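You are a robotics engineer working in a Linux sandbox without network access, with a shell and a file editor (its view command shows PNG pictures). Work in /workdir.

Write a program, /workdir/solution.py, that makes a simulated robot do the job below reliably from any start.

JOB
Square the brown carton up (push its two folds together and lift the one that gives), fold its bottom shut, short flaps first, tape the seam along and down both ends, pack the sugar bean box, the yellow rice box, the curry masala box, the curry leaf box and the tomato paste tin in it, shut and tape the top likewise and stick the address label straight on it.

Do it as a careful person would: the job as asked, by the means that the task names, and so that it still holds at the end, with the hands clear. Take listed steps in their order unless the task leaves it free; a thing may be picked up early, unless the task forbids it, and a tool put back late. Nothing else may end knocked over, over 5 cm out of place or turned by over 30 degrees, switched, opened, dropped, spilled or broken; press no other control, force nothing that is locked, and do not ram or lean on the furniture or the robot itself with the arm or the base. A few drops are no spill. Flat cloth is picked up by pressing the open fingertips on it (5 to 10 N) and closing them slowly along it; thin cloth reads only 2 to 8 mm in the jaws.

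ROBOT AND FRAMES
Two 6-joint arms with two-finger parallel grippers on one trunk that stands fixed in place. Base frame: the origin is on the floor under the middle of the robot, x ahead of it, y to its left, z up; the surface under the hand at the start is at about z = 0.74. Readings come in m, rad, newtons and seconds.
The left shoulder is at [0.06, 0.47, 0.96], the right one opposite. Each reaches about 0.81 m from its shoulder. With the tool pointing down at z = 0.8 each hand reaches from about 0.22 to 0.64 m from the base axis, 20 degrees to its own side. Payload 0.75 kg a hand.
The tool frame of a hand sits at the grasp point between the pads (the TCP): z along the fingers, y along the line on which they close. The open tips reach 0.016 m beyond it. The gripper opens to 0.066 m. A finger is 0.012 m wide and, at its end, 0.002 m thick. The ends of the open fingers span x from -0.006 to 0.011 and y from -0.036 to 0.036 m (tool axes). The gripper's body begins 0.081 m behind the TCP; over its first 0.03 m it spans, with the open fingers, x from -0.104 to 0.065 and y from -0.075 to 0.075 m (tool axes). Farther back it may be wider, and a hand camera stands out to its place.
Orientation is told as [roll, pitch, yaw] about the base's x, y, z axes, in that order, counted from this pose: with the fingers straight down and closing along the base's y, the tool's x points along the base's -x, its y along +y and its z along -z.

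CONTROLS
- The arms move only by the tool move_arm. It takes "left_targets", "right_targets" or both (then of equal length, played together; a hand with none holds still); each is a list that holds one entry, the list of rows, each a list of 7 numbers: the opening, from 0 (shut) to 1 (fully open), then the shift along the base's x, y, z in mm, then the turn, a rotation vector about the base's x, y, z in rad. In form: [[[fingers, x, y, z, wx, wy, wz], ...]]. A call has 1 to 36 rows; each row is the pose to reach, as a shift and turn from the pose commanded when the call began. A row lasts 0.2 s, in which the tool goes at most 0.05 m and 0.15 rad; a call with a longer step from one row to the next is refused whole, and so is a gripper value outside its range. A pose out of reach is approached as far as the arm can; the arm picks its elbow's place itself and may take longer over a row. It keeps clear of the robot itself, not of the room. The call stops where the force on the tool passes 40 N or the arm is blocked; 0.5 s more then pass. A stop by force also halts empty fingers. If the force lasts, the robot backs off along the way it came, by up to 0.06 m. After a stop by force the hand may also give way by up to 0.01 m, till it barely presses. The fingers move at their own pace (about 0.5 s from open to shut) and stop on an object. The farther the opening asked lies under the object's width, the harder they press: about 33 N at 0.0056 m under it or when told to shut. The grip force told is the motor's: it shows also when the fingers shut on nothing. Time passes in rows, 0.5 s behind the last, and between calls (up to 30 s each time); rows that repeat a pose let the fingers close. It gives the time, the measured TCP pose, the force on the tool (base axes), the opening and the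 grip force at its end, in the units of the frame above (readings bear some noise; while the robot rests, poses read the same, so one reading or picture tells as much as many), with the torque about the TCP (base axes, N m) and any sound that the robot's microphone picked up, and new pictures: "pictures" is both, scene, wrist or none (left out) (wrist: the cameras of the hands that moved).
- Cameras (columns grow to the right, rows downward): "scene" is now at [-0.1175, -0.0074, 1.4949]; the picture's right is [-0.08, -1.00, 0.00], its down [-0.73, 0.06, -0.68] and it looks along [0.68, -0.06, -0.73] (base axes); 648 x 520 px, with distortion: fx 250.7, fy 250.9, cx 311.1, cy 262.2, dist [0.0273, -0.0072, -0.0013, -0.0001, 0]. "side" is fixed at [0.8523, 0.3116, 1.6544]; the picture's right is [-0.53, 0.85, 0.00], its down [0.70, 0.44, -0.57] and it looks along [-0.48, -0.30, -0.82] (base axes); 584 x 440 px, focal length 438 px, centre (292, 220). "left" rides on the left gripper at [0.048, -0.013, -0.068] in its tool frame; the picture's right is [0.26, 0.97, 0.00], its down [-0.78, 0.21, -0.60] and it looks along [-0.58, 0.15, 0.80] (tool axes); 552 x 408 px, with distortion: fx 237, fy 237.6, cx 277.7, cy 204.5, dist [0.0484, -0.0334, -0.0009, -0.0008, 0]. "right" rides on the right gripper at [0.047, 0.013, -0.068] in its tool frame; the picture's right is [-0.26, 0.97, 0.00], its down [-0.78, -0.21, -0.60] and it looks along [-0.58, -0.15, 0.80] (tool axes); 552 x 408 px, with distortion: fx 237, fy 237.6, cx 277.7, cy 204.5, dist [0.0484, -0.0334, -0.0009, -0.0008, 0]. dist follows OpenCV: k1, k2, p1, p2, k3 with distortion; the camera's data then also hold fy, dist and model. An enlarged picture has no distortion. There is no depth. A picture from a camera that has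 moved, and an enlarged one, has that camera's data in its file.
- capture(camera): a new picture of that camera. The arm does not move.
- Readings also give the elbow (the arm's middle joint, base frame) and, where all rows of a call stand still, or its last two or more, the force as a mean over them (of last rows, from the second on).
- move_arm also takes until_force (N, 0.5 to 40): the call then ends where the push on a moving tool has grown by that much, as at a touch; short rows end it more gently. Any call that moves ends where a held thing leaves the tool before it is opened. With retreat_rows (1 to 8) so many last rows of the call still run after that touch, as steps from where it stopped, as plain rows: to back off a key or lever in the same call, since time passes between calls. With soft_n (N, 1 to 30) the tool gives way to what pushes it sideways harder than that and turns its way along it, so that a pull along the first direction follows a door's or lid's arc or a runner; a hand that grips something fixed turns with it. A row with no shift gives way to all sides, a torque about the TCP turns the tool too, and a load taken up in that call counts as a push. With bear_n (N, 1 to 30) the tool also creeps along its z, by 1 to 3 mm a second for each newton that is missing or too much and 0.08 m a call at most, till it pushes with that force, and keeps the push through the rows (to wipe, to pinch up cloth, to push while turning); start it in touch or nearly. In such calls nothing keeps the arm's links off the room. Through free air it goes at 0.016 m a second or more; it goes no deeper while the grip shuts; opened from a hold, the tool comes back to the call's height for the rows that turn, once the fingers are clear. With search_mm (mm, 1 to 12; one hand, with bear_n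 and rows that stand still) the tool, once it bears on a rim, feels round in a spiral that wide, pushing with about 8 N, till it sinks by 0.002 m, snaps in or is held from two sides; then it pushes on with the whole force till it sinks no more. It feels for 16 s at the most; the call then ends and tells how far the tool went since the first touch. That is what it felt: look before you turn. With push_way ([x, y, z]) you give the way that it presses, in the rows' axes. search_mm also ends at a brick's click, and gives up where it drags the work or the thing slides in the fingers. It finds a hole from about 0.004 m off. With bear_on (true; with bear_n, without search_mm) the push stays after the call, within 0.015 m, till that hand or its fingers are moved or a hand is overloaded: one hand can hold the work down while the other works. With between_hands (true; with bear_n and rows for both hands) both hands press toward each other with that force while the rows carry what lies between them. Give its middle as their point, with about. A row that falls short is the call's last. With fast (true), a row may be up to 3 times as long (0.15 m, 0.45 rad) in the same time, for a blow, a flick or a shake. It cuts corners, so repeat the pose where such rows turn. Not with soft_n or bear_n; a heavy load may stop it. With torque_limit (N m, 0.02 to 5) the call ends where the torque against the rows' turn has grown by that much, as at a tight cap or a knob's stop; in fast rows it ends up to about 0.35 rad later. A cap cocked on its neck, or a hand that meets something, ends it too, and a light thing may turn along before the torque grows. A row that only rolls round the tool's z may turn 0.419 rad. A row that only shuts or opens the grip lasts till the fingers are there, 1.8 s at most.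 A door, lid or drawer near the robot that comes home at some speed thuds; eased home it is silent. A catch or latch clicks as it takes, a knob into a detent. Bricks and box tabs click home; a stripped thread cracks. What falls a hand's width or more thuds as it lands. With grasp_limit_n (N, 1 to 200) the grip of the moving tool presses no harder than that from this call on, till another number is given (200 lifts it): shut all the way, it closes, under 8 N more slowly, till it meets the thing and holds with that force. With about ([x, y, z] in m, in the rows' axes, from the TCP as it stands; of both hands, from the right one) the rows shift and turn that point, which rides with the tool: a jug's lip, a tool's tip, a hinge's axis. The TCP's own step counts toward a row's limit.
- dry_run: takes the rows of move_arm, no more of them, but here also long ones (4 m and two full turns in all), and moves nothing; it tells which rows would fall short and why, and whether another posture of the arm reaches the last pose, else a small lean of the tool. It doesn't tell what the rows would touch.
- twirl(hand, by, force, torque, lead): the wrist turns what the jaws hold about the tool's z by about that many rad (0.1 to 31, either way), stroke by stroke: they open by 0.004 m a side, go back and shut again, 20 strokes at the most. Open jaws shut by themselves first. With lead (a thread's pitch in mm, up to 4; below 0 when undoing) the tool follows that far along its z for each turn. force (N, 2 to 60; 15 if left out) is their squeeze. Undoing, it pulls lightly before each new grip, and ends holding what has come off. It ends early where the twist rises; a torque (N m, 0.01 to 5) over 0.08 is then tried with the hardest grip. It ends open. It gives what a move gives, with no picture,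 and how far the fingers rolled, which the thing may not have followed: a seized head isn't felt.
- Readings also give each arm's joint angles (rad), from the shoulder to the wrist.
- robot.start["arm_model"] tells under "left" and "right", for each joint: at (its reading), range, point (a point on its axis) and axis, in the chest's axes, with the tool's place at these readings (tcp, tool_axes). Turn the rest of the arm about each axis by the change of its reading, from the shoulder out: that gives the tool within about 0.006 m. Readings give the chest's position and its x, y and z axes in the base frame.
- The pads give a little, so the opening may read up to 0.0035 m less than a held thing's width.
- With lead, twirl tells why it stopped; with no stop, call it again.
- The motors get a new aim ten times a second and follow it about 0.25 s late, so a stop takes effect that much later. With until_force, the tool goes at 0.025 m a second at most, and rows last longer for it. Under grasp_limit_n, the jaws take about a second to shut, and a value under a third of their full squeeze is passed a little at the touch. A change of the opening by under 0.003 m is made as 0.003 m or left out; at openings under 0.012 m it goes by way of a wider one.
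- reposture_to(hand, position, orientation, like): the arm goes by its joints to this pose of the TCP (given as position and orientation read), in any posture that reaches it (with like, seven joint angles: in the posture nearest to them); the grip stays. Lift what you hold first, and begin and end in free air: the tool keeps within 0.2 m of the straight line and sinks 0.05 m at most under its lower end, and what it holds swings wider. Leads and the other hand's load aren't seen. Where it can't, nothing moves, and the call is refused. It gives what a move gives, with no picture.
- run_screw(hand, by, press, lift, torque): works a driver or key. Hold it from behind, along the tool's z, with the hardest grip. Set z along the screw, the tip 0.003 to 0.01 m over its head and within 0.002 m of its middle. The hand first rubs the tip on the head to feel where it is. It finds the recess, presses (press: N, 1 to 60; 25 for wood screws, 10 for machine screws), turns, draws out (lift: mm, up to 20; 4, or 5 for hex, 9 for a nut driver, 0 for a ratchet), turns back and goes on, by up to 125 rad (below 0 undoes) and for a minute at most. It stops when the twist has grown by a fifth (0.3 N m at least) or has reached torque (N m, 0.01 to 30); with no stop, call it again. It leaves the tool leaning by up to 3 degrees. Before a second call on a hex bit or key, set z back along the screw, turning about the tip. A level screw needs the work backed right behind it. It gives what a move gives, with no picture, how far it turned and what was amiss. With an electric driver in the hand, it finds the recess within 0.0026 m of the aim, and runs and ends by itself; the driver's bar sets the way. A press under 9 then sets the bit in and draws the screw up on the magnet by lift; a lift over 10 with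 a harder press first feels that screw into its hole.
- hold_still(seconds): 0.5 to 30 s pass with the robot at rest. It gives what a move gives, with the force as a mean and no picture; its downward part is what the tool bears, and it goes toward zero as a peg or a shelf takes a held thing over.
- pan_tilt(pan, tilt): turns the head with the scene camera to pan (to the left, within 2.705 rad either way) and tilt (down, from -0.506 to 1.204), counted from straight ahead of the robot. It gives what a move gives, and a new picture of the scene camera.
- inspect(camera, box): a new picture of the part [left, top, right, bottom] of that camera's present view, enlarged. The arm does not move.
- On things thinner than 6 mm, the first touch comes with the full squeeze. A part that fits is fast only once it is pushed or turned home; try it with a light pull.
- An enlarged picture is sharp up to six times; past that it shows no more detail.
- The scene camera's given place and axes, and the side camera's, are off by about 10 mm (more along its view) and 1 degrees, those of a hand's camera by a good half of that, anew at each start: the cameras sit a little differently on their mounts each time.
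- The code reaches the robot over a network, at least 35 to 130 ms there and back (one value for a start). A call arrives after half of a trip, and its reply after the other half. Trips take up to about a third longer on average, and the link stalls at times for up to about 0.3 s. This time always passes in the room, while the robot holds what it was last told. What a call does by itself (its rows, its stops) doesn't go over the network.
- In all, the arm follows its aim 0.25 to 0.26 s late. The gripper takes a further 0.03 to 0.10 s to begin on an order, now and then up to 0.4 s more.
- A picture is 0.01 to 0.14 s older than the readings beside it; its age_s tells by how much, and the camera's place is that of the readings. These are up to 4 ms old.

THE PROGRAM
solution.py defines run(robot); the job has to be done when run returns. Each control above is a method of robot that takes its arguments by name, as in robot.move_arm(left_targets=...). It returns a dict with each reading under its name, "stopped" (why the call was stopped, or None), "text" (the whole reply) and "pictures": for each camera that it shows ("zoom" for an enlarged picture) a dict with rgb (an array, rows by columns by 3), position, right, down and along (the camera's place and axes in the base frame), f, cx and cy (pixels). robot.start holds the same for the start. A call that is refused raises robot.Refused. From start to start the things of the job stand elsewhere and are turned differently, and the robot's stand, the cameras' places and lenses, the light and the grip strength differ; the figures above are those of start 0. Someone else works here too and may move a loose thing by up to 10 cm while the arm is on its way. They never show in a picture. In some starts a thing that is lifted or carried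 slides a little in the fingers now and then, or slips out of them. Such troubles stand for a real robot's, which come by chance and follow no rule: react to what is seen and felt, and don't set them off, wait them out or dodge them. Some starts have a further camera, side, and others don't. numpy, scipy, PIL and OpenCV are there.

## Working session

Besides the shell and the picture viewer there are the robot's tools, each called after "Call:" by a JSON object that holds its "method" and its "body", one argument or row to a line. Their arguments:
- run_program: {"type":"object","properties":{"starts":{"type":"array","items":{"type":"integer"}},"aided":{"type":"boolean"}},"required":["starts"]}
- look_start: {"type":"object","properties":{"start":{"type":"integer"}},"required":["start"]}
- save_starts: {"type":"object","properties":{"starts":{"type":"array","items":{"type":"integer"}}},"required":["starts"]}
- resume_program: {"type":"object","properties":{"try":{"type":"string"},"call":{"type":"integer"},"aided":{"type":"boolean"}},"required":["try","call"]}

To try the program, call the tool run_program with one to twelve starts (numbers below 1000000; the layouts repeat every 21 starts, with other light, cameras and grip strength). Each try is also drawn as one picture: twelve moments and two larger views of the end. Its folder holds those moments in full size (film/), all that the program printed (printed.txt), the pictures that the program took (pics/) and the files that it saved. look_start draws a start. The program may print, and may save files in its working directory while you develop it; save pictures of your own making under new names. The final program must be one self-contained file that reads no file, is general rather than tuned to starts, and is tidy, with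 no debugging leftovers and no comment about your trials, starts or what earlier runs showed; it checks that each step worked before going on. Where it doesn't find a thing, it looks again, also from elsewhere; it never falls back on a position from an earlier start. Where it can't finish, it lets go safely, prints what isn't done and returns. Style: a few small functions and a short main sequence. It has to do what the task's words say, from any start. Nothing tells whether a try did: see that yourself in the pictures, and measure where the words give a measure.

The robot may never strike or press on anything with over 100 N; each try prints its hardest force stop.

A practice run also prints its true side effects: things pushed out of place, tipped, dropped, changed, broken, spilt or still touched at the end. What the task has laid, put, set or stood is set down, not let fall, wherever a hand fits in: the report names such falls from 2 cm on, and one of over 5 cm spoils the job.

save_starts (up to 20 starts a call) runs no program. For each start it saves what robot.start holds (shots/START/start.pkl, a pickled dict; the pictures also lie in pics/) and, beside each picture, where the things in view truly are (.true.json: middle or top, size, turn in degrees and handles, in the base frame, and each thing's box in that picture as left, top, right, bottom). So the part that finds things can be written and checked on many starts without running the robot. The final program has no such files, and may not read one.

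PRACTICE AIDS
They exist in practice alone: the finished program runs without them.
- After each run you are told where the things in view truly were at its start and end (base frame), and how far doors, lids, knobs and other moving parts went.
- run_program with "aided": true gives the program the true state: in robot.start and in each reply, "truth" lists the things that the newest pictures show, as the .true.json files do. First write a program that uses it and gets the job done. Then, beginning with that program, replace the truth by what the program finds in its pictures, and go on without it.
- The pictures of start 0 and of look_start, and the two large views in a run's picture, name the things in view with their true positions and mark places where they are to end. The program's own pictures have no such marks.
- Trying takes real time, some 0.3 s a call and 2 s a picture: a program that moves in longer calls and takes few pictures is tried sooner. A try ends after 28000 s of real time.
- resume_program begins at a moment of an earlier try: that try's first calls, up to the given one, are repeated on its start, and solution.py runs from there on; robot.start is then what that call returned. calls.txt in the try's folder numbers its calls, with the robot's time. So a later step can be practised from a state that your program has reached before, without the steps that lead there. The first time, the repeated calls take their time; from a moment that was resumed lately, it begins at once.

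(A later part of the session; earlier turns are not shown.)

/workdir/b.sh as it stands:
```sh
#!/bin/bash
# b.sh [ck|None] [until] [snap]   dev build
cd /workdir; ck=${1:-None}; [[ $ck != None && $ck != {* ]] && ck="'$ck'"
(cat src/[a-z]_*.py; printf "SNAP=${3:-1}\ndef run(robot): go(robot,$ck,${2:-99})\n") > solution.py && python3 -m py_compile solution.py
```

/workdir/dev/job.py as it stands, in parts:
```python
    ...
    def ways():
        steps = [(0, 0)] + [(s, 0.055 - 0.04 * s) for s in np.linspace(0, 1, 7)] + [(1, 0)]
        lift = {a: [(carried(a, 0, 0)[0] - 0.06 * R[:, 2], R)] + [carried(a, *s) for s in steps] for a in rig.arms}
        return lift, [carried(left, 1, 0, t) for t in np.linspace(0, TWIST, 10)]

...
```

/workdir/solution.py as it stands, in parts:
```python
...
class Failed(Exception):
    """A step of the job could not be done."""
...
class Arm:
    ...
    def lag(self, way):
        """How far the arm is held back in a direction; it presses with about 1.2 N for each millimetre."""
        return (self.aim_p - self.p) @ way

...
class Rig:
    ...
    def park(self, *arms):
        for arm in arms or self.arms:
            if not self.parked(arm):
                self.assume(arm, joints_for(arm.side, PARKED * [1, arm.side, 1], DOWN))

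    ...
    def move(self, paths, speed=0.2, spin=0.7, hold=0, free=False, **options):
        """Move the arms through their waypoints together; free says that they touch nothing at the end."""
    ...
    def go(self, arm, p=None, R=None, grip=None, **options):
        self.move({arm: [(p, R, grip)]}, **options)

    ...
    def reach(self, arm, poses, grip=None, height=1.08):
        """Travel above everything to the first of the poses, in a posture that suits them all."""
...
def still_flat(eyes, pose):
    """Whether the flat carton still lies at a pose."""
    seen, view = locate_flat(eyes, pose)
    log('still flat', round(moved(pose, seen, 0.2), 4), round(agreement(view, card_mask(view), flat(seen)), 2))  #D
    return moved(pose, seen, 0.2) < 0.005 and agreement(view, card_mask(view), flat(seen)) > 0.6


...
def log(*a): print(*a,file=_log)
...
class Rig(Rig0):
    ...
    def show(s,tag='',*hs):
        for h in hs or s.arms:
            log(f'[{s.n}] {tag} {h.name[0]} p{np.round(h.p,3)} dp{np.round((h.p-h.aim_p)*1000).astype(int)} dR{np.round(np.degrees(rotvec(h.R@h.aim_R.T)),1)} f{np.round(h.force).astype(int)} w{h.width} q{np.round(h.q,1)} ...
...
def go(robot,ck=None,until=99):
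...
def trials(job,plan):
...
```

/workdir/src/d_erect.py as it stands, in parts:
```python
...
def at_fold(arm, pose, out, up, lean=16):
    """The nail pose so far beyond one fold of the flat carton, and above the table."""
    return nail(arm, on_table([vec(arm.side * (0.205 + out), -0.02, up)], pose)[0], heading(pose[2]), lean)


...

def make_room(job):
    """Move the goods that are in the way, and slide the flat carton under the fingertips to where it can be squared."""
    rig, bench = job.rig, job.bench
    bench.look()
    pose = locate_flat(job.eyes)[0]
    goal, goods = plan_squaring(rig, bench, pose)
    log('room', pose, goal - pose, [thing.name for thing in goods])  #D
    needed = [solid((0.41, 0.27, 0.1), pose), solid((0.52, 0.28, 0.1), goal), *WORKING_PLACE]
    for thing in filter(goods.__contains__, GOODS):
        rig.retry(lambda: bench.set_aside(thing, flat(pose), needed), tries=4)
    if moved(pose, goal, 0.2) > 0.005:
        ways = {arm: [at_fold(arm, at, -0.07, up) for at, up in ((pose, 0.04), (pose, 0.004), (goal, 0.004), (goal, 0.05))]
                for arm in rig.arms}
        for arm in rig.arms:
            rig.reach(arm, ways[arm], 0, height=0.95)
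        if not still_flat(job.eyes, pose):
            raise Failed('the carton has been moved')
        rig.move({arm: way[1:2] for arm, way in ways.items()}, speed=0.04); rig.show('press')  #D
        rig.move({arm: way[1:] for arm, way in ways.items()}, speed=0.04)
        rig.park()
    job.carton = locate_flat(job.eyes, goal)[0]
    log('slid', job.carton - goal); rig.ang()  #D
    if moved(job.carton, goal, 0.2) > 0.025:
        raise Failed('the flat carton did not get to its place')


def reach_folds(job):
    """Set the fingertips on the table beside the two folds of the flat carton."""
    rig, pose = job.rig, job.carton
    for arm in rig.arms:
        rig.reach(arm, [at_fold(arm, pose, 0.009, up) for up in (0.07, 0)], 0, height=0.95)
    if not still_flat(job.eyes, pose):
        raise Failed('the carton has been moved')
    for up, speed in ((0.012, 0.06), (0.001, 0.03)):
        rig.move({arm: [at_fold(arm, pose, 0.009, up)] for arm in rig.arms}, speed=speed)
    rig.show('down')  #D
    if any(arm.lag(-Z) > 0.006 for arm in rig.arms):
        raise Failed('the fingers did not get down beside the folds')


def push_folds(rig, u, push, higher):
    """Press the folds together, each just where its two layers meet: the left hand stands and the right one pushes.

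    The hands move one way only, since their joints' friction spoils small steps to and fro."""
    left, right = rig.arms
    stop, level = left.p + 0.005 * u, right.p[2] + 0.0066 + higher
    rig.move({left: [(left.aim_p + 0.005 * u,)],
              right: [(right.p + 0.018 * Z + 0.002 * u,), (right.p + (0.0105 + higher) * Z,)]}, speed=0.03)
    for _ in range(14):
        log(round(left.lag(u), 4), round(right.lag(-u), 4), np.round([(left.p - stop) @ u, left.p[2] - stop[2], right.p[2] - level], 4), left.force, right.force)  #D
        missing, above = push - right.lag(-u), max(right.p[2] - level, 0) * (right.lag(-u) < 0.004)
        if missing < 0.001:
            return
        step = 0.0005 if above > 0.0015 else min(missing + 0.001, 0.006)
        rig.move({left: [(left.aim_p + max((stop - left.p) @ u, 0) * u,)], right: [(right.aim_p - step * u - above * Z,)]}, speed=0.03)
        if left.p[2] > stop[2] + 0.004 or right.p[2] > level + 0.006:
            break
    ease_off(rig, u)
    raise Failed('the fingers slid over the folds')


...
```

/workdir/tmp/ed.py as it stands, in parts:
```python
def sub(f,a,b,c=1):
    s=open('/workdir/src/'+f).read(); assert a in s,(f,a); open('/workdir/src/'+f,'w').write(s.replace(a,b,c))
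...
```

```bash
cd /workdir && for s in 0 4 9 10; do echo == $s; cut -c1-200 runs/076_start$s/log.txt | tail -75; done | head -220
```

```text
== 0
0.0015 0.0001 [-0.0003 -0.      0.0001] [-7.7  9.9 10.8] [-3.  -1.4  3.4]
0.001 0.0004 [0.0005 0.0001 0.0005] [-5.1  9.  10.7] [-5.1 -1.3  3.1]
0.0008 0.0005 [ 0.0007  0.0001 -0.0004] [-5.2  8.2  8.6] [-3.3 -1.8  2.3]
0.0005 0.0019 [ 0.001   0.0001 -0.0008] [-3.3  6.7  6.7] [-4.4 -4.1  2.1]
0.0008 0.0071 [ 0.0008  0.0001 -0.0014] [-3.3  9.9  9.7] [ -5.2 -11.    1.9]
0.0028 0.0109 [-0.0013  0.0002 -0.0022] [-2.7 13.7 12.4] [ -4.6 -15.    1.7]
0.0041 0.0123 [-0.0013  0.0002 -0.0036] [-4.9 15.8 13.5] [ -4.3 -16.7   1.8]
TRIAL (0.012, 0) 0.0023 13.7
[144]  fbf=0 kbf=0 kw=178 lbf=0 ltf=0 lw=2 rbf=-0 ([0.365, -0.002, 0.742], -87.0, 0)
still flat 0.0001 0.99
[153] down l p[0.342 0.148 0.756] dp[1 4 2] dR[0.3 0.1 0.3] f[-5  9 12] w0.0 q[0.8 0.5 2.  0.4 0.5 2.1]
[153] down r p[ 0.367 -0.315  0.756] dp[-1 -2  2] dR[0.2 0.3 0.2] f[-9 -8 19] w0.0 q[0.3 0.4 2.2 0.6 0.5 1.3]
0.0033 -0.0003 [ 0.0004 -0.      0.003 ] [-6.2 10.  10.5] [-2.1 -0.6  2.7]
0.0029 -0.0008 [ 0.0008 -0.      0.0008] [-4.4  9.2 10.5] [-2.6 -0.1  1.4]
0.0026 -0.0 [0.0011 0.0001 0.0005] [-3.5  8.9 10.7] [-4.2 -2.6  1.4]
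0.0022 -0.0003 [ 0.0015  0.0001 -0.0005] [-3.2  8.4  9.2] [-4.2 -1.8  2.7]
0.0019 -0.0003 [ 0.0018 -0.0001 -0.0007] [-3.6  8.6  9.1] [-4.3 -3.7  2.4]
0.0016 0.0029 [ 0.0021 -0.0001 -0.001 ] [-2.8  7.6  7.9] [-4.7 -6.2  2. ]
0.0015 0.0082 [ 0.0022 -0.0001 -0.0025] [-5.2  9.7  9.6] [ -4.6 -12.9   1.6]
0.0015 0.0127 [ 0.0022 -0.0002 -0.0024] [-4.  11.5 12. ] [ -3.2 -18.2   5.3]
TRIAL (0.012, 0.002) 0.0024 13.5
[167]  fbf=0 kbf=0 kw=178 lbf=0 ltf=0 lw=2 rbf=-0 ([0.366, 0.008, 0.742], -87.0, 0)
still flat 0.0002 0.99
[176] down l p[0.343 0.156 0.756] dp[0 2 2] dR[0.2 0.2 0.1] f[-6  6 12] w0.0 q[0.7 0.5 2.  0.4 0.5 2. ]
[176] down r p[ 0.366 -0.307  0.756] dp[-1 -2  2] dR[0.1 0.3 0.1] f[-7 -5 14] w0.0 q[0.3 0.4 2.2 0.6 0.5 1.4]
0.0021 0.0011 [0.0002 0.0003 0.004 ] [-4.1  9.4 10.4] [-2.6 -1.2  2.3]
0.0018 0.0006 [0.0005 0.0003 0.0001] [-4.4  9.6  9.4] [-4.2 -1.4  2.5]
0.0015 0.0005 [ 0.0008  0.0002 -0.0006] [-3.5  8.7  8.1] [-4.8 -1.7  2.2]
0.0013 0.0004 [ 0.001   0.0002 -0.0003] [-3.8  8.9  9. ] [-4.5 -1.2  1.7]
0.0011 0.0002 [ 0.0012  0.0002 -0.0006] [-3.6 10.2  8.3] [-3.2 -2.3  1.7]
0.0007 0.0034 [ 0.0016  0.0001 -0.0017] [-2.8  7.6  7.2] [-3.8 -6.   2.9]
0.0009 0.0081 [ 0.0014  0.0001 -0.0027] [-2.8  8.8  9.7] [ -4.7 -11.5   2.4]
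0.0009 0.0128 [ 0.0014  0.0001 -0.0039] [-3.7 11.6 11.1] [ -4.5 -16.6   2.5]
TRIAL (0.012, -0.002) 0.0004 2.0
[190]  fbf=0 kbf=0 kw=178 lbf=0 ltf=0 lw=2 rbf=-0 ([0.366, 0.016, 0.742], -88.0, 0)
still flat 0.0001 0.99
[199] down l p[0.345 0.164 0.756] dp[0 2 2] dR[0.2 0.1 0.1] f[-8  9 14] w0.0 q[0.7 0.5 2.  0.4 0.5 2. ]
[199] down r p[ 0.362 -0.296  0.756] dp[-1 -1  2] dR[ 0.3 -0.   0.2] f[-5 -5 16] w0.0 q[0.4 0.4 2.2 0.6 0.5 1.4]
0.0025 -0.0001 [-0.0008  0.0003  0.0026] [-5.4  9.5 10.2] [-4.2 -2.4  3.2]
0.0025 -0.0006 [-0.0001  0.0004  0.0007] [-5.8 10.1 10.4] [-4.6 -2.   2. ]
0.0023 -0.0003 [0.0003 0.0004 0.0005] [-5.5  9.2  9.3] [-4.9 -2.6  2. ]
0.0018 -0.0003 [ 0.0007  0.0002 -0.0003] [-4.5  8.7  9.2] [-5.2 -2.1  3. ]
0.0016 0.0013 [ 0.0009  0.0002 -0.001 ] [-4.1  8.   9.1] [-3.5 -2.7  3.5]
0.0015 0.0047 [ 0.001   0.0001 -0.0017] [-3.5  9.1  7.7] [-4.  -8.9  2.5]
0.0023 0.0091 [ 0.0002  0.0003 -0.0031] [-4.3 10.9 10. ] [ -4.3 -13.7   2. ]
0.0024 0.0146 [ 0.0001  0.0003 -0.0044] [-3.9 12.7 13.6] [ -4.9 -19.6   2.2]
0.0031 0.0182 [-0.0006  0.0004 -0.0046] [-3.6 14.4 15.9] [ -5.6 -24.4   5.2]
TRIAL (0.018, 0) 0.002 13.1
[214]  fbf=0 kbf=0 kw=178 lbf=0 ltf=0 lw=2 rbf=-0 ([0.367, 0.03, 0.742], -88.0, 0)
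room [ 0.3751 -0.0518 -1.5326] [0. 0. 0.] []
slid [-0.0001 -0.      0.0002]
[226]  kbf=0 ktf=0 kw=178 rbf=-0 ([0.367, 0.03, 0.742], -88.0, 0)
still flat 0.0 0.99
[233] down l p[0.344 0.177 0.756] dp[-2  1  2] dR[ 0.1  0.3 -0.4] f[-7 10 19] w0.0 q[0.7 0.5 2.  0.5 0.5 1.9]
[233] down r p[ 0.363 -0.282  0.756] dp[-1  0  2] dR[0.1 0.  0.3] f[-6 -6 14] w0.0 q[0.4 0.4 2.2 0.6 0.5 1.4]
0.0023 0.0003 [-0.0013  0.0003  0.0031] [-8.2 10.5 13.5] [-4.5 -2.   3.2]
0.0027 -0.0003 [-0.0005  0.0003  0.0004] [-7.9 11.5 13.7] [-4.4 -1.1  2.2]
0.0021 0.0009 [ 0.0006  0.0002 -0.0007] [-7.2 10.8 13.5] [-4.8 -2.   1.3]
0.0019 -0.0002 [ 0.0008  0.0002 -0.0006] [-7.5 10.6 13.5] [-4.7 -2.9  2.4]
0.0017 0.0005 [ 0.001   0.0002 -0.0005] [-3.4  7.9  9.9] [-4.  -6.5  3.3]
0.0013 0.0067 [ 0.0015  0.0002 -0.0018] [-3.3 10.6 11.6] [ -4.  -12.3   3. ]
0.0021 0.0108 [ 0.0006  0.     -0.0036] [-4.7 11.1 11.2] [ -3.4 -14.8   2.2]
0.0022 0.0166 [ 0.0005  0.     -0.0057] [-5.4 12.9 14.2] [ -4.9 -21.8   1.7]
0.0023 0.0187 [ 0.0004  0.     -0.0059] [-5.3 13.5 14.8] [ -5.7 -25.8   4.1]
[243] 22: 0.0046 l p[0.35  0.176 0.756] dp[4 6 2] dR[0.3 0.  0.1] f[2 7 8] w0.0 q[0.7 0.5 2.  0.5 0.5 1.8]
[243] 22: 0.0046 r p[ 0.37  -0.249  0.809] dp[  6 -15  -2] dR[-1.2  0.2 -0.9] f[ -1 -17  -1] w0.0 q[0.5 0.3 2.1 0.4 0.7 1.7]
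[243]  fbf=0 kbf=0 kw=160 lbf=0 ltf=0 lw=20 rbf=0 ([0.369, 0.041, 0.746], -89.0, 2)
[244] 87 l p[0.351 0.127 0.776] dp[ 3  7 -5] dR[0.9 0.5 0.4] f[ 4  5 -5] w0.0 q[0.7 0.5 2.  1.1 0.5 1.3]
[244] 87 r p[ 0.367 -0.147  0.926] dp[ 6  1 15] dR[ 1.6 -1.3 -0.8] f[-3 -6 13] w0.0 q[0.7 0.2 1.8 0.3 1.  2.1]
[244]  fbf=0 kbf=0 ktf=0 kw=85 lbf=0 ltf=0 lw=95 rbf=0 ([0.372, -0.007, 0.759], -88.0, 8)
[247] 135 r p[ 0.361 -0.023  0.879] dp[ 5  3 15] dR[ 1.5 -1.1 -0.4] f[ -5 -11  12] w0.0 q[0.9 0.6 1.4 0.2 0.9 2.3]
[247]  fbf=0 ftf=0 kbf=0 ktf=0 kw=45 lbf=0 lw=135 rbf=0 ([0.373, -0.011, 0.742], -88.0, 0)
see tube [ 0.3754 -0.0012] [-87.2] 0.89 
[252]  lbf=0 ltf=0 lw=93 rbf=0 rtf=0 rw=93 ([0.372, -0.013, 0.742], -88.0, 0)
DONE
== 4
still flat 0.0001 1.0
[95] down l p[0.331 0.178 0.756] dp[-4  2  3] dR[ 0.7  0.8 -0.5] f[-13  15  25] w0.0 q[0.7 0.5 2.1 0.4 0.4 2.1]
[95] down r p[ 0.41  -0.276  0.755] dp[-3  0  1] dR[-0.3  0.6  0.2] f[-6 -4 10] w0.0 q[0.4 0.5 1.9 0.5 0.7 1.4]
[96]  STOP stopped in row 3 (left hand): the force on the tool passed its limit at 43 N (the readings are from after the stop); the commanded
TRIAL 0.012 0 failed stopped in row 3 (left hand): the force on the tool passed its limit at 43 N (th
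[98]  fbf=0 kbf=0 kw=178 lbf=0 ltf=0 lw=2 rbf=0 ([0.378, 0.035, 0.742], -81.0, 0)
still flat 0.0 1.0
[107] down l p[0.336 0.178 0.756] dp[1 3 2] dR[ 0.2  0.2 -0. ] f[-7 10 20] w0.0 q[0.7 0.5 2.1 0.4 0.4 2.1]
[107] down r p[ 0.409 -0.28   0.755] dp[-4 -3  1] dR[-0.5  1.  -0. ] f[-16 -10  28] w0.0 q[0.4 0.5 1.9 0.5 0.7 1.4]
[108]  STOP stopped in row 4 (left hand): the force on the tool passed its limit at 44 N (the readings are from after the stop); the commanded
TRIAL 0.012 0.002 failed stopped in row 4 (left hand): the force on the tool passed its limit at 44 N (th
[110]  fbf=0 kbf=0 kw=178 lbf=0 ltf=0 lw=2 rbf=0 ([0.378, 0.035, 0.742], -81.0, 0)
still flat 0.0 1.0
[119] down l p[0.333 0.176 0.756] dp[-2  1  2] dR[ 0.1  0.4 -0.3] f[-12  16  26] w0.0 q[0.7 0.5 2.1 0.5 0.4 2.1]
[119] down r p[ 0.408 -0.279  0.755] dp[-5 -2  1] dR[-0.2  0.6  0.5] f[-13  -8  17] w0.0 q[0.4 0.5 2.  0.5 0.7 1.4]
[120]  STOP stopped in row 3 (left hand): the force on the tool passed its limit at 40 N (the readings are from after the stop); the commanded
TRIAL 0.012 -0.002 failed stopped in row 3 (left hand): the force on the tool passed its limit at 40 N (th
[122]  fbf=0 kbf=0 kw=178 lbf=0 ltf=0 lw=2 rbf=0 ([0.378, 0.035, 0.742], -81.0, 0)
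still flat 0.0 1.0
[131] down l p[0.332 0.175 0.756] dp[-3  0  2] dR[ 0.3  0.3 -0.3] f[-9 11 21] w0.0 q[0.7 0.5 2.1 0.4 0.4 2.1]
[131] down r p[ 0.412 -0.279  0.755] dp[-1 -2  1] dR[0.  0.2 0.1] f[-8 -7 21] w0.0 q[0.4 0.5 1.9 0.5 0.7 1.4]
[132]  STOP stopped in row 5 (left hand): the force on the tool passed its limit at 40 N (the readings are from after the stop); the commanded
TRIAL 0.018 0 failed stopped in row 5 (left hand): the force on the tool passed its limit at 40 N (th
[134]  fbf=0 kbf=0 kw=178 lbf=0 ltf=0 lw=2 rbf=0 ([0.378, 0.035, 0.742], -81.0, 0)
room [ 0.3936 -0.0473 -1.3986] [-0.02    0.     -0.2618] []
still flat 0.0004 0.98
[154] press l p[0.348 0.095 0.766] dp[ 0 -2  9] dR[-0.2 -0.  -0.3] f[-7 10 19] w0.0 q[0.9 0.6 1.8 0.3 0.5 2.4]
[154] press r p[ 0.4   -0.197  0.768] dp[ 1  2 11] dR[ 0.5 -0.6  0.2] f[-10 -10  28] w0.0 q[0.6 0.6 1.9 0.4 0.7 1.6]
slid [ 0.0065 -0.002   0.0075]
[158]  kbf=0 ktf=0 kw=178 rbf=0 ([0.385, 0.035, 0.742], -95.0, 0)
still flat 0.0001 0.99
[165] down l p[0.376 0.181 0.756] dp[-2  0  2] dR[ 0.4  0.3 -0.2] f[-7 10 14] w0.0 q[0.6 0.6 1.9 0.4 0.6 1.8]
[165] down r p[ 0.34  -0.278  0.756] dp[-2 -2  2] dR[-0.1 -0.   0.1] f[-8 -7 18] w0.0 q[0.5 0.4 2.3 0.6 0.4 1.5]
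0.0021 -0.0016 [-0.0022 -0.0001  0.0044] [-6.3 10.2 10.2] [-2.4 -0.7  3.2]
0.0035 -0.0012 [-0.0014  0.0002 -0.0002] [-6.5 11.9 10.6] [-1.7 -1.7  3. ]
0.0039 0.0001 [-0.0005  0.0001 -0.0009] [-5.2 10.3  8.8] [-3.4 -2.9  2.6]
0.0035 -0.0007 [ 0.0005  0.     -0.0012] [-7.8 12.1 12.6] [-4.7 -2.7  1.6]
0.0025 0.0022 [ 0.0014  0.0001 -0.0019] [-3.5  8.   7.9] [-5.7 -6.8  1.7]
0.0023 0.0078 [ 0.0016  0.     -0.0037] [-3.   9.6  9.3] [ -4.9 -13.9   3. ]
0.0026 0.0124 [ 0.0014  0.     -0.0053] [-5.9 12.5 12.3] [ -5.2 -18.8   1.1]
0.0037 0.0166 [ 0.0002 -0.0001 -0.0065] [-5.1 14.1 16.1] [ -6.3 -24.6   1.8]
0.0054 0.0178 [-0.0015  0.     -0.0064] [-4.4 17.  14.4] [ -8.3 -27.    4.9]
[175] 22: 0.0005 l p[0.387 0.183 0.756] dp[ 9 10  2] dR[ 0.2 -0.6  0.8] f[ 4 10  6] w0.0 q[0.6 0.6 1.9 0.5 0.6 1.7]
[175] 22: 0.0005 r p[ 0.348 -0.248  0.803] dp[  2 -17  -7] dR[-1.7  0.9 -0.9] f[ -3 -24  -3] w0.0 q[0.5 0.3 2.2 0.4 0.6 1.9]
[175]  fbf=0 ftf=0 kbf=0 kw=178 lbf=0 ltf=0 lw=2 rbf=0 ([0.391, 0.048, 0.756], -96.0, 7)
[177] TROUBLE the carton did not open attempt:1149 raise_fold:1129
[177]  l p[0.388 0.189 0.758] dp[ 0 -2  0] dR[-0.1 -0.3 -0. ] f[ 5 -4 -4] w0.0 q[0.6 0.6 1.9 0.4 0.6 1.7]
[177]  r p[ 0.346 -0.255  0.759] dp[ 2 -1  0] dR[ 0.1 -0.  -0. ] f[ 4  2 -4] w0.0 q[0.5 0.4 2.2 0.6 0.4 1.6]
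[178]  fbf=0 kbf=0 kw=178 lbf=0 ltf=0 lw=2 rbf=0 ([0.39, 0.048, 0.742], -96.0, 0)
room [ 0.3836 -0.0353 -1.6624] [0. 0. 0.] []
slid [-0.  0. -0.]
[203]  kbf=0 ktf=0 kw=178 lbf=0 rbf=0 ([0.39, 0.048, 0.742], -96.0, 0)
still flat 0.0 0.98
[212] down l p[0.383 0.195 0.756] dp[-1  0  2] dR[-0.1  0.4 -0.3] f[-5  7 12] w0.0 q[0.6 0.6 1.9 0.5 0.6 1.7]
[212] down r p[ 0.339 -0.263  0.755] dp[-4 -1  2] dR[-0.2  0.4  0.4] f[ -9 -10  17] w0.0 q[0.5 0.4 2.2 0.6 0.4 1.6]
0.003 -0.0017 [-0.0033  0.0003  0.0046] [-8.6 12.2 12.8] [-2.7 -2.6  2.9]
0.0043 -0.0021 [-0.0013  0.0004 -0.0001] [-8.9 12.3 12.2] [-1.8 -3.   3.5]
0.0027 -0.0021 [0.0016 0.0006 0.0007] [-6.2 11.3  9.7] [-3.  -3.1  2. ]
0.0018 -0.0012 [0.0025 0.0004 0.    ] [-6.2  8.9  7.3] [-3.7 -2.6  1.9]
0.0017 0.0035 [ 0.0026  0.0003 -0.0035] [-4.7 10.   7.2] [-5.4 -9.3  2.9]
0.002 0.0083 [ 0.0023  0.0004 -0.0055] [-4.2 10.   8. ] [ -5.3 -14.    2.9]
0.0029 0.0129 [ 0.0014  0.0003 -0.0061] [-4.4 11.4 12.1] [ -6.2 -19.9   4.3]
0.0052 0.0169 [-0.0009  0.0002 -0.006 ] [-3.8 14.4 15.6] [ -8.2 -26.6   7.4]
0.0079 0.0201 [-0.0027  0.0003 -0.0063] [-2.7 17.5 13.8] [ -8.3 -29.4   9.1]
[222] 22: 0.0047 l p[0.393 0.196 0.756] dp[ 9 10  2] dR[ 0.4 -0.7  0.9] f[7 8 4] w0.0 q[0.6 0.6 1.9 0.5 0.6 1.7]
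[222] 22: 0.0047 r p[ 0.352 -0.229  0.809] dp[  4 -15  -3] dR[-1.3  0.5 -0.5] f[ -2 -20   0] w0.0 q[0.6 0.3 2.1 0.4 0.6 2. ]
[222]  fbf=0 kbf=0 ktf=0 kw=160 lbf=0 ltf=0 lw=20 rbf=0 ([0.397, 0.061, 0.745], -96.0, 2)
[223] 87 l p[0.384 0.149 0.779] dp[ 5  9 -3] dR[ 0.8 -0.1  0.7] f[ 5  5 -4] w0.0 q[0.6 0.6 1.9 1.  0.6 1.3]
[223] 87 r p[ 0.362 -0.126  0.927] dp[ 6  3 15] dR[ 1.6 -1.6 -0.4] f[-2 -6 11] w0.0 q[0.8 0.2 1.7 0.2 0.9 2.3]
[223]  fbf=0 kbf=0 ktf=0 kw=84 lbf=0 ltf=0 lw=96 rbf=0 ([0.392, 0.013, 0.759], -95.0, 8)
[226] 135 r p[ 0.37  -0.002  0.879] dp[ 3  5 15] dR[ 1.7 -1.  -0.2] f[-5 -8  7] w0.0 q[0.9 0.6 1.3 0.2 1.  2.5]
[226]  fbf=0 ftf=0 kbf=0 ktf=0 kw=45 lbf=0 lw=135 rbf=0 ([0.391, 0.012, 0.742], -94.0, 0)
see tube [0.3937 0.0216] [-93.9] 0.91 
[231]  lbf=0 ltf=0 lw=93 rbf=0 rtf=0 rw=93 ([0.392, 0.012, 0.742], -94.0, 0)
DONE
== 9
0.0051 0.0009 [ 0.0001  0.0003 -0.0009] [-5.4  6.   7.2] [-3.5 -3.3  2. ]
0.0048 0.0024 [ 0.0004  0.0004 -0.0014] [-4.7  5.8  6. ] [-5.6 -5.2  2.7]
0.0063 0.0063 [-0.001   0.0001 -0.0032] [-2.2  8.4  8.8] [ -6.9 -10.2   2.2]
0.0082 0.0104 [-0.0019  0.0001 -0.0049] [-2.7  8.6  8.1] [ -4.4 -12.6   2.9]
0.0108 0.0121 [-0.0026  0.0003 -0.0061] [-4.9 10.7  8.3] [ -7.4 -13.8   1.7]
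TRIAL (0.012, 0) -0.0001 2.0
[124]  kbf=0 kw=178 lbf=0 ltf=0 lw=2 rbf=-0 rtf=-0 ([0.475, 0.081, 0.742], -103.0, 0)
still flat 0.0002 1.0
[133] down l p[0.49  0.228 0.757] dp[-1  3  3] dR[0.2 0.4 0.2] f[-12   7  11] w0.0 q[0.4 0.8 1.5 0.4 0.9 1.5]
[133] down r p[ 0.385 -0.223  0.757] dp[-1 -2  3] dR[-0.1  0.3 -0.1] f[-10  -8  17] w0.0 q[0.6 0.5 2.  0.5 0.5 2. ]
0.0046 0.0005 [-0.0016 -0.0001  0.0032] [-5.4  6.8  8.5] [-3.2 -3.   2.2]
0.0058 -0.0006 [-0.0012 -0.0002  0.0002] [-6.3  8.3 12.8] [-4.2 -2.7  3.7]
0.0068 0.0006 [-0.001  -0.0003 -0.0005] [-6.3  9.2 12.3] [-5.1 -3.4  1.7]
0.0073 0.0006 [-0.0005  0.     -0.0005] [-4.   8.3  8.5] [-4.3 -3.4  1.9]
0.0066 0.0009 [ 0.0007  0.0001 -0.0005] [-4.5  8.2  8.6] [-4.9 -2.5  0.8]
0.0055 0.0038 [ 0.0018  0.     -0.002 ] [-4.3  6.9  5.4] [-5.5 -7.2  1.9]
0.0066 0.0081 [ 0.0007  0.     -0.0034] [-2.7  8.   6.7] [ -6.4 -12.    2. ]
0.0078 0.011 [-0.0005 -0.0001 -0.0056] [-3.5  9.4  7.3] [ -7.1 -15.    1.4]
TRIAL (0.012, 0.002) 0.0015 12.2
[147]  kbf=0 kw=178 lbf=0 ltf=0 lw=2 rbf=-0 rtf=0 ([0.48, 0.093, 0.742], -104.0, 0)
still flat 0.0002 1.0
[156] down l p[0.497 0.239 0.757] dp[-1  2  3] dR[0.  0.2 0.2] f[-7  4 11] w0.0 q[0.4 0.8 1.5 0.4 0.9 1.5]
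[156] down r p[ 0.387 -0.21   0.757] dp[-1 -2  3] dR[0.1 0.4 0.2] f[-7 -6 16] w0.0 q[0.6 0.5 2.  0.4 0.5 2. ]
0.0026 0.0009 [-0.0011  0.0001  0.0027] [-6.4  5.9  5.9] [-4.5 -2.8  2.7]
0.0034 0.0004 [-0.0008  0.0002  0.0005] [-6.2  5.3  5.7] [-3.8 -2.6  3. ]
0.004 0.0008 [-0.0005  0.0002 -0.0005] [-5.5  7.3  9.2] [-4.  -3.6  1.7]
0.0045 0.0008 [-0.0006  0.0002 -0.0007] [-5.4  6.3  9.4] [-4.8 -2.7  2.8]
0.0049 0.0019 [-0.0004  0.0002 -0.001 ] [-7.7  7.9  9.9] [-5.  -4.4  2.3]
0.0043 0.0038 [ 0.0006  0.0004 -0.0025] [-3.8  5.1  4.6] [-5.5 -6.5  0.9]
0.0059 0.0078 [-0.001   0.0002 -0.0039] [-3.6  7.   5.3] [ -6.2 -10.7   1.2]
0.0098 0.0098 [-0.0039  0.     -0.0038] [-2.   9.9  8.2] [ -8.3 -14.7   5.4]
0.0148 0.0118 [-0.005   0.0001 -0.0038] [-1.6 12.1  7.9] [ -8.9 -17.4   6.4]
TRIAL (0.012, -0.002) -0.0002 2.0
[171]  kbf=0 kw=178 lbf=0 ltf=0 lw=2 rbf=-0 rtf=0 ([0.488, 0.106, 0.742], -104.0, 0)
still flat 0.0001 0.99
[180] down l p[0.508 0.251 0.757] dp[0 1 3] dR[-0.   0.   0.1] f[-4  3 11] w0.0 q[0.3 0.8 1.5 0.4 0.9 1.4]
[180] down r p[ 0.391 -0.194  0.757] dp[ 0 -1  3] dR[ 0.1  0.1 -0. ] f[-6 -5 16] w0.0 q[0.6 0.5 1.9 0.4 0.5 2.1]
0.0029 0.0002 [-0.0016  0.0003  0.0034] [-7.   5.1  4.7] [-4.1 -3.6  2.6]
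0.0039 0.0005 [-0.001   0.0002  0.0004] [-6.   6.1  6.8] [-3.9 -2.7  3.3]
0.0042 0.0011 [-0.0002  0.0001 -0.001 ] [-4.1  5.   6.6] [-3.9 -4.2  2.6]
0.0042 0.0012 [-0.      0.0001 -0.001 ] [-3.1  6.1  6. ] [-4.9 -4.4  1.3]
0.0041 0.0015 [ 0.0001  0.0001 -0.0015] [-3.6  4.1  6.2] [-4.6 -3.8  0.8]
0.0041 0.0051 [ 0.0001  0.0002 -0.0033] [-2.5  5.1  5.2] [-4.8 -8.9  2.1]
0.0063 0.0079 [-0.0021  0.0002 -0.0047] [-1.5  7.2  8.4] [ -6.7 -10.3   0.8]
0.0115 0.0108 [-0.0052  0.0001 -0.0059] [-0.2 10.1  9.1] [ -8.4 -14.6   2.7]
0.0186 0.0142 [-0.0071  0.0002 -0.0058] [-1.7 14.4  7.4] [ -9.4 -18.7   5.1]
0.0274 0.0173 [-0.0087 -0.0001 -0.0059] [-1.8 19.7  7. ] [-11.7 -23.2   9.6]
TRIAL (0.018, 0) 0.0007 8.8
[196]  fbf=0 kbf=0 kw=178 lbf=0 ltf=0 lw=2 rbf=-0 rtf=0 ([0.495, 0.123, 0.742], -104.0, 0)
room [ 0.4764  0.0397 -1.8216] [0. 0. 0.] []
slid [-0.0001  0.      0.0004]
[225]  fbf=0 lbf=0 lw=2 ([0.495, 0.123, 0.742], -104.0, 0)
still flat 0.0001 0.99
[232] down l p[0.512 0.267 0.757] dp[-2  0  3] dR[0.2 0.2 0. ] f[-9  3 10] w0.0 q[0.3 0.8 1.5 0.3 0.9 1.4]
[232] down r p[ 0.397 -0.177  0.757] dp[-3  0  3] dR[-0.1  0.3  0.3] f[-7 -7 14] w0.0 q[0.6 0.6 1.9 0.4 0.5 2.1]
0.0027 -0.0001 [-0.003   0.0002  0.0033] [-7.6  6.2 10.1] [-3.8 -3.6  2.2]
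0.0055 -0.0003 [-0.0028  0.0001 -0.0002] [-8.4  7.6 10.6] [-3.7 -2.7  3.2]
0.0071 0.0005 [-0.0016  0.0001 -0.0003] [-3.   6.2  7.9] [-4.5 -3.8  2.2]
0.0075 0.0006 [-0.0004  0.0003 -0.0001] [-5.4  7.   9.8] [-5.3 -4.3  1.2]
0.0065 0.0023 [ 0.001   0.0002 -0.0007] [-2.2  5.2  6.5] [-6.8 -7.6  2.3]
0.0064 0.007 [ 0.0011  0.0002 -0.0039] [-2.1  6.8  7.3] [ -6.8 -12.6   2.3]
0.0075 0.0114 [-0.     -0.0001 -0.0051] [-3.   7.8  8.1] [ -8.8 -15.6   3.5]
0.0096 0.0151 [-0.0021  0.     -0.0052] [-2.5 10.2  8.5] [ -9.7 -22.5   7.6]
0.0133 0.0176 [-0.0038 -0.0002 -0.0051] [-4.7 12.1  8.3] [-11.8 -25.8  10.2]
[242] 22: 0.0033 l p[0.52  0.268 0.757] dp[ 9 13  3] dR[ 0.2 -1.   0.8] f[6 8 9] w0.0 q[0.3 0.8 1.4 0.4 0.9 1.4]
[242] 22: 0.0033 r p[ 0.42  -0.148  0.806] dp[  3 -16  -7] dR[-1.8  1.  -0.9] f[ -5 -15  -1] w0.0 q[0.7 0.5 1.7 0.2 0.7 2.3]
[242]  fbf=0 kbf=0 kw=162 lbf=0 ltf=0 lw=18 rbf=-0 rtf=0 ([0.498, 0.139, 0.746], -105.0, 2)
```

```bash
cd /workdir && cat tmp/ed.py && python3 - <<'E'
import sys; sys.path.insert(0,'tmp')
from ed import *
sub('src/d_erect.py',"""        ways = {arm: [at_fold(arm, at, -0.07, up) for at, up in ((pose, 0.04), (pose, 0.004), (goal, 0.004), (goal, 0.05))]
                for arm in rig.arms}
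        for arm in rig.arms:
            rig.reach(arm, ways[arm], 0, height=0.95)
        if not still_flat(job.eyes, pose):
            raise Failed('the carton has been moved')
        rig.move({arm: way[1:2] for arm, way in ways.items()}, speed=0.04); rig.show('press')  #D
        rig.move({arm: way[1:] for arm, way in ways.items()}, speed=0.04)
        rig.park()
""","""        slide_flat(job, pose, goal)
""")
sub('src/d_erect.py','''def make_room(job):
    """Move the goods that are in the way, and slide the flat carton under the fingertips to where it can be squared."""
''','''def slide_flat(job, pose, goal):
    """Press lightly on the flat carton with both hands and slide it along the table."""
    rig = job.rig
    for arm in rig.arms:
        rig.reach(arm, [at_fold(arm, pose, -0.07, 0.04), at_fold(arm, goal, -0.07, 0)], 0, height=0.95)
    if not still_flat(job.eyes, pose):
        raise Failed('the carton has been moved')
    rig.move({arm: [at_fold(arm, pose, -0.07, 0.01)] for arm in rig.arms}, speed=0.04)
    rig.show('press')  #D
    rig.move({arm: [at_fold(arm, at, -0.07, up) for at in (pose, goal) for up in [0.005 + arm.lag(-Z)]]
              for arm in rig.arms}, speed=0.04)
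    rig.show('slid')  #D
    rig.move({arm: [(arm.p + 0.05 * Z,)] for arm in rig.arms}, speed=0.06)
    rig.park()


def make_room(job):
    """Move the goods that are in the way, and bring the flat carton to where it can be squared."""
''')
sub('src/d_erect.py',"""    stop, level = left.p + 0.005 * u, right.p[2] + 0.0066 + higher
    rig.move({left: [(left.aim_p + 0.005 * u,)],
              right: [(right.p + 0.018 * Z + 0.002 * u,), (right.p + (0.0105 + higher) * Z,)]}, speed=0.03)
""","""    stop, level = left.p - 0.002 * u, right.p[2] + 0.0066 + higher
    rig.move({right: [(right.p + (0.018 + higher) * Z + 0.002 * u,), (right.p + (0.0105 + higher) * Z,)]}, speed=0.03)
""")
sub('src/d_erect.py',"for _ in range(14):\n        log(round(left.lag","for _ in range(16):\n        log(round(left.lag")
sub('src/d_erect.py',"for up, speed in ((0.012, 0.06), (0.001, 0.03)):","for up, speed in ((0.012, 0.06), (0.0015, 0.03)):")
E
./b.sh None 0 0; cat >> solution.py <<'E'
def run(robot):
    job=go(robot,None,0); trials(job,((0.018,0.003),(0.018,0.005),(0.018,0.001),(0.018,0.007),(0.018,0.003)))
E
python3 -m py_compile solution.py; cat sum.sh l.sh
```

```text
def sub(f,a,b,c=1):
    s=open('/workdir/src/'+f).read(); assert a in s,(f,a); open('/workdir/src/'+f,'w').write(s.replace(a,b,c))
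def cut(f,a,b,new):
    s=open('/workdir/src/'+f).read(); i=s.index(a); j=s.index(b,i) if b else len(s); open('/workdir/src/'+f,'w').write(s[:i]+new+s[j:])
#!/bin/bash
# sum.sh run : short summary of the logs
for d in $(ls -d /workdir/runs/$1_* | sort -V); do echo "== $(basename $d)"; grep -E "TROUBLE|FAILED|STOP|DONE|Traceback|Error|label at|^tape|REFUSED|thud${2:+|$2}" $d/log.txt $d/printed.txt -h | cut -c1-170; done
#!/bin/bash
# l.sh [width] [count]
for d in $(ls -d /workdir/runs/* | tail -${2:-1}); do echo $(basename $d) $(date +%H:%M); cut -c1-${1:-170} $d/log.txt; doneTraceback (most recent call last):
  File "<stdin>", line 3, in <module>
  File "/workdir/tmp/ed.py", line 2, in sub
    s=open('/workdir/src/'+f).read(); assert a in s,(f,a); open('/workdir/src/'+f,'w').write(s.replace(a,b,c))
      ~~~~^^^^^^^^^^^^^^^^^^^
FileNotFoundError: [Errno 2] No such file or directory: '/workdir/src/src/d_erect.py'
```

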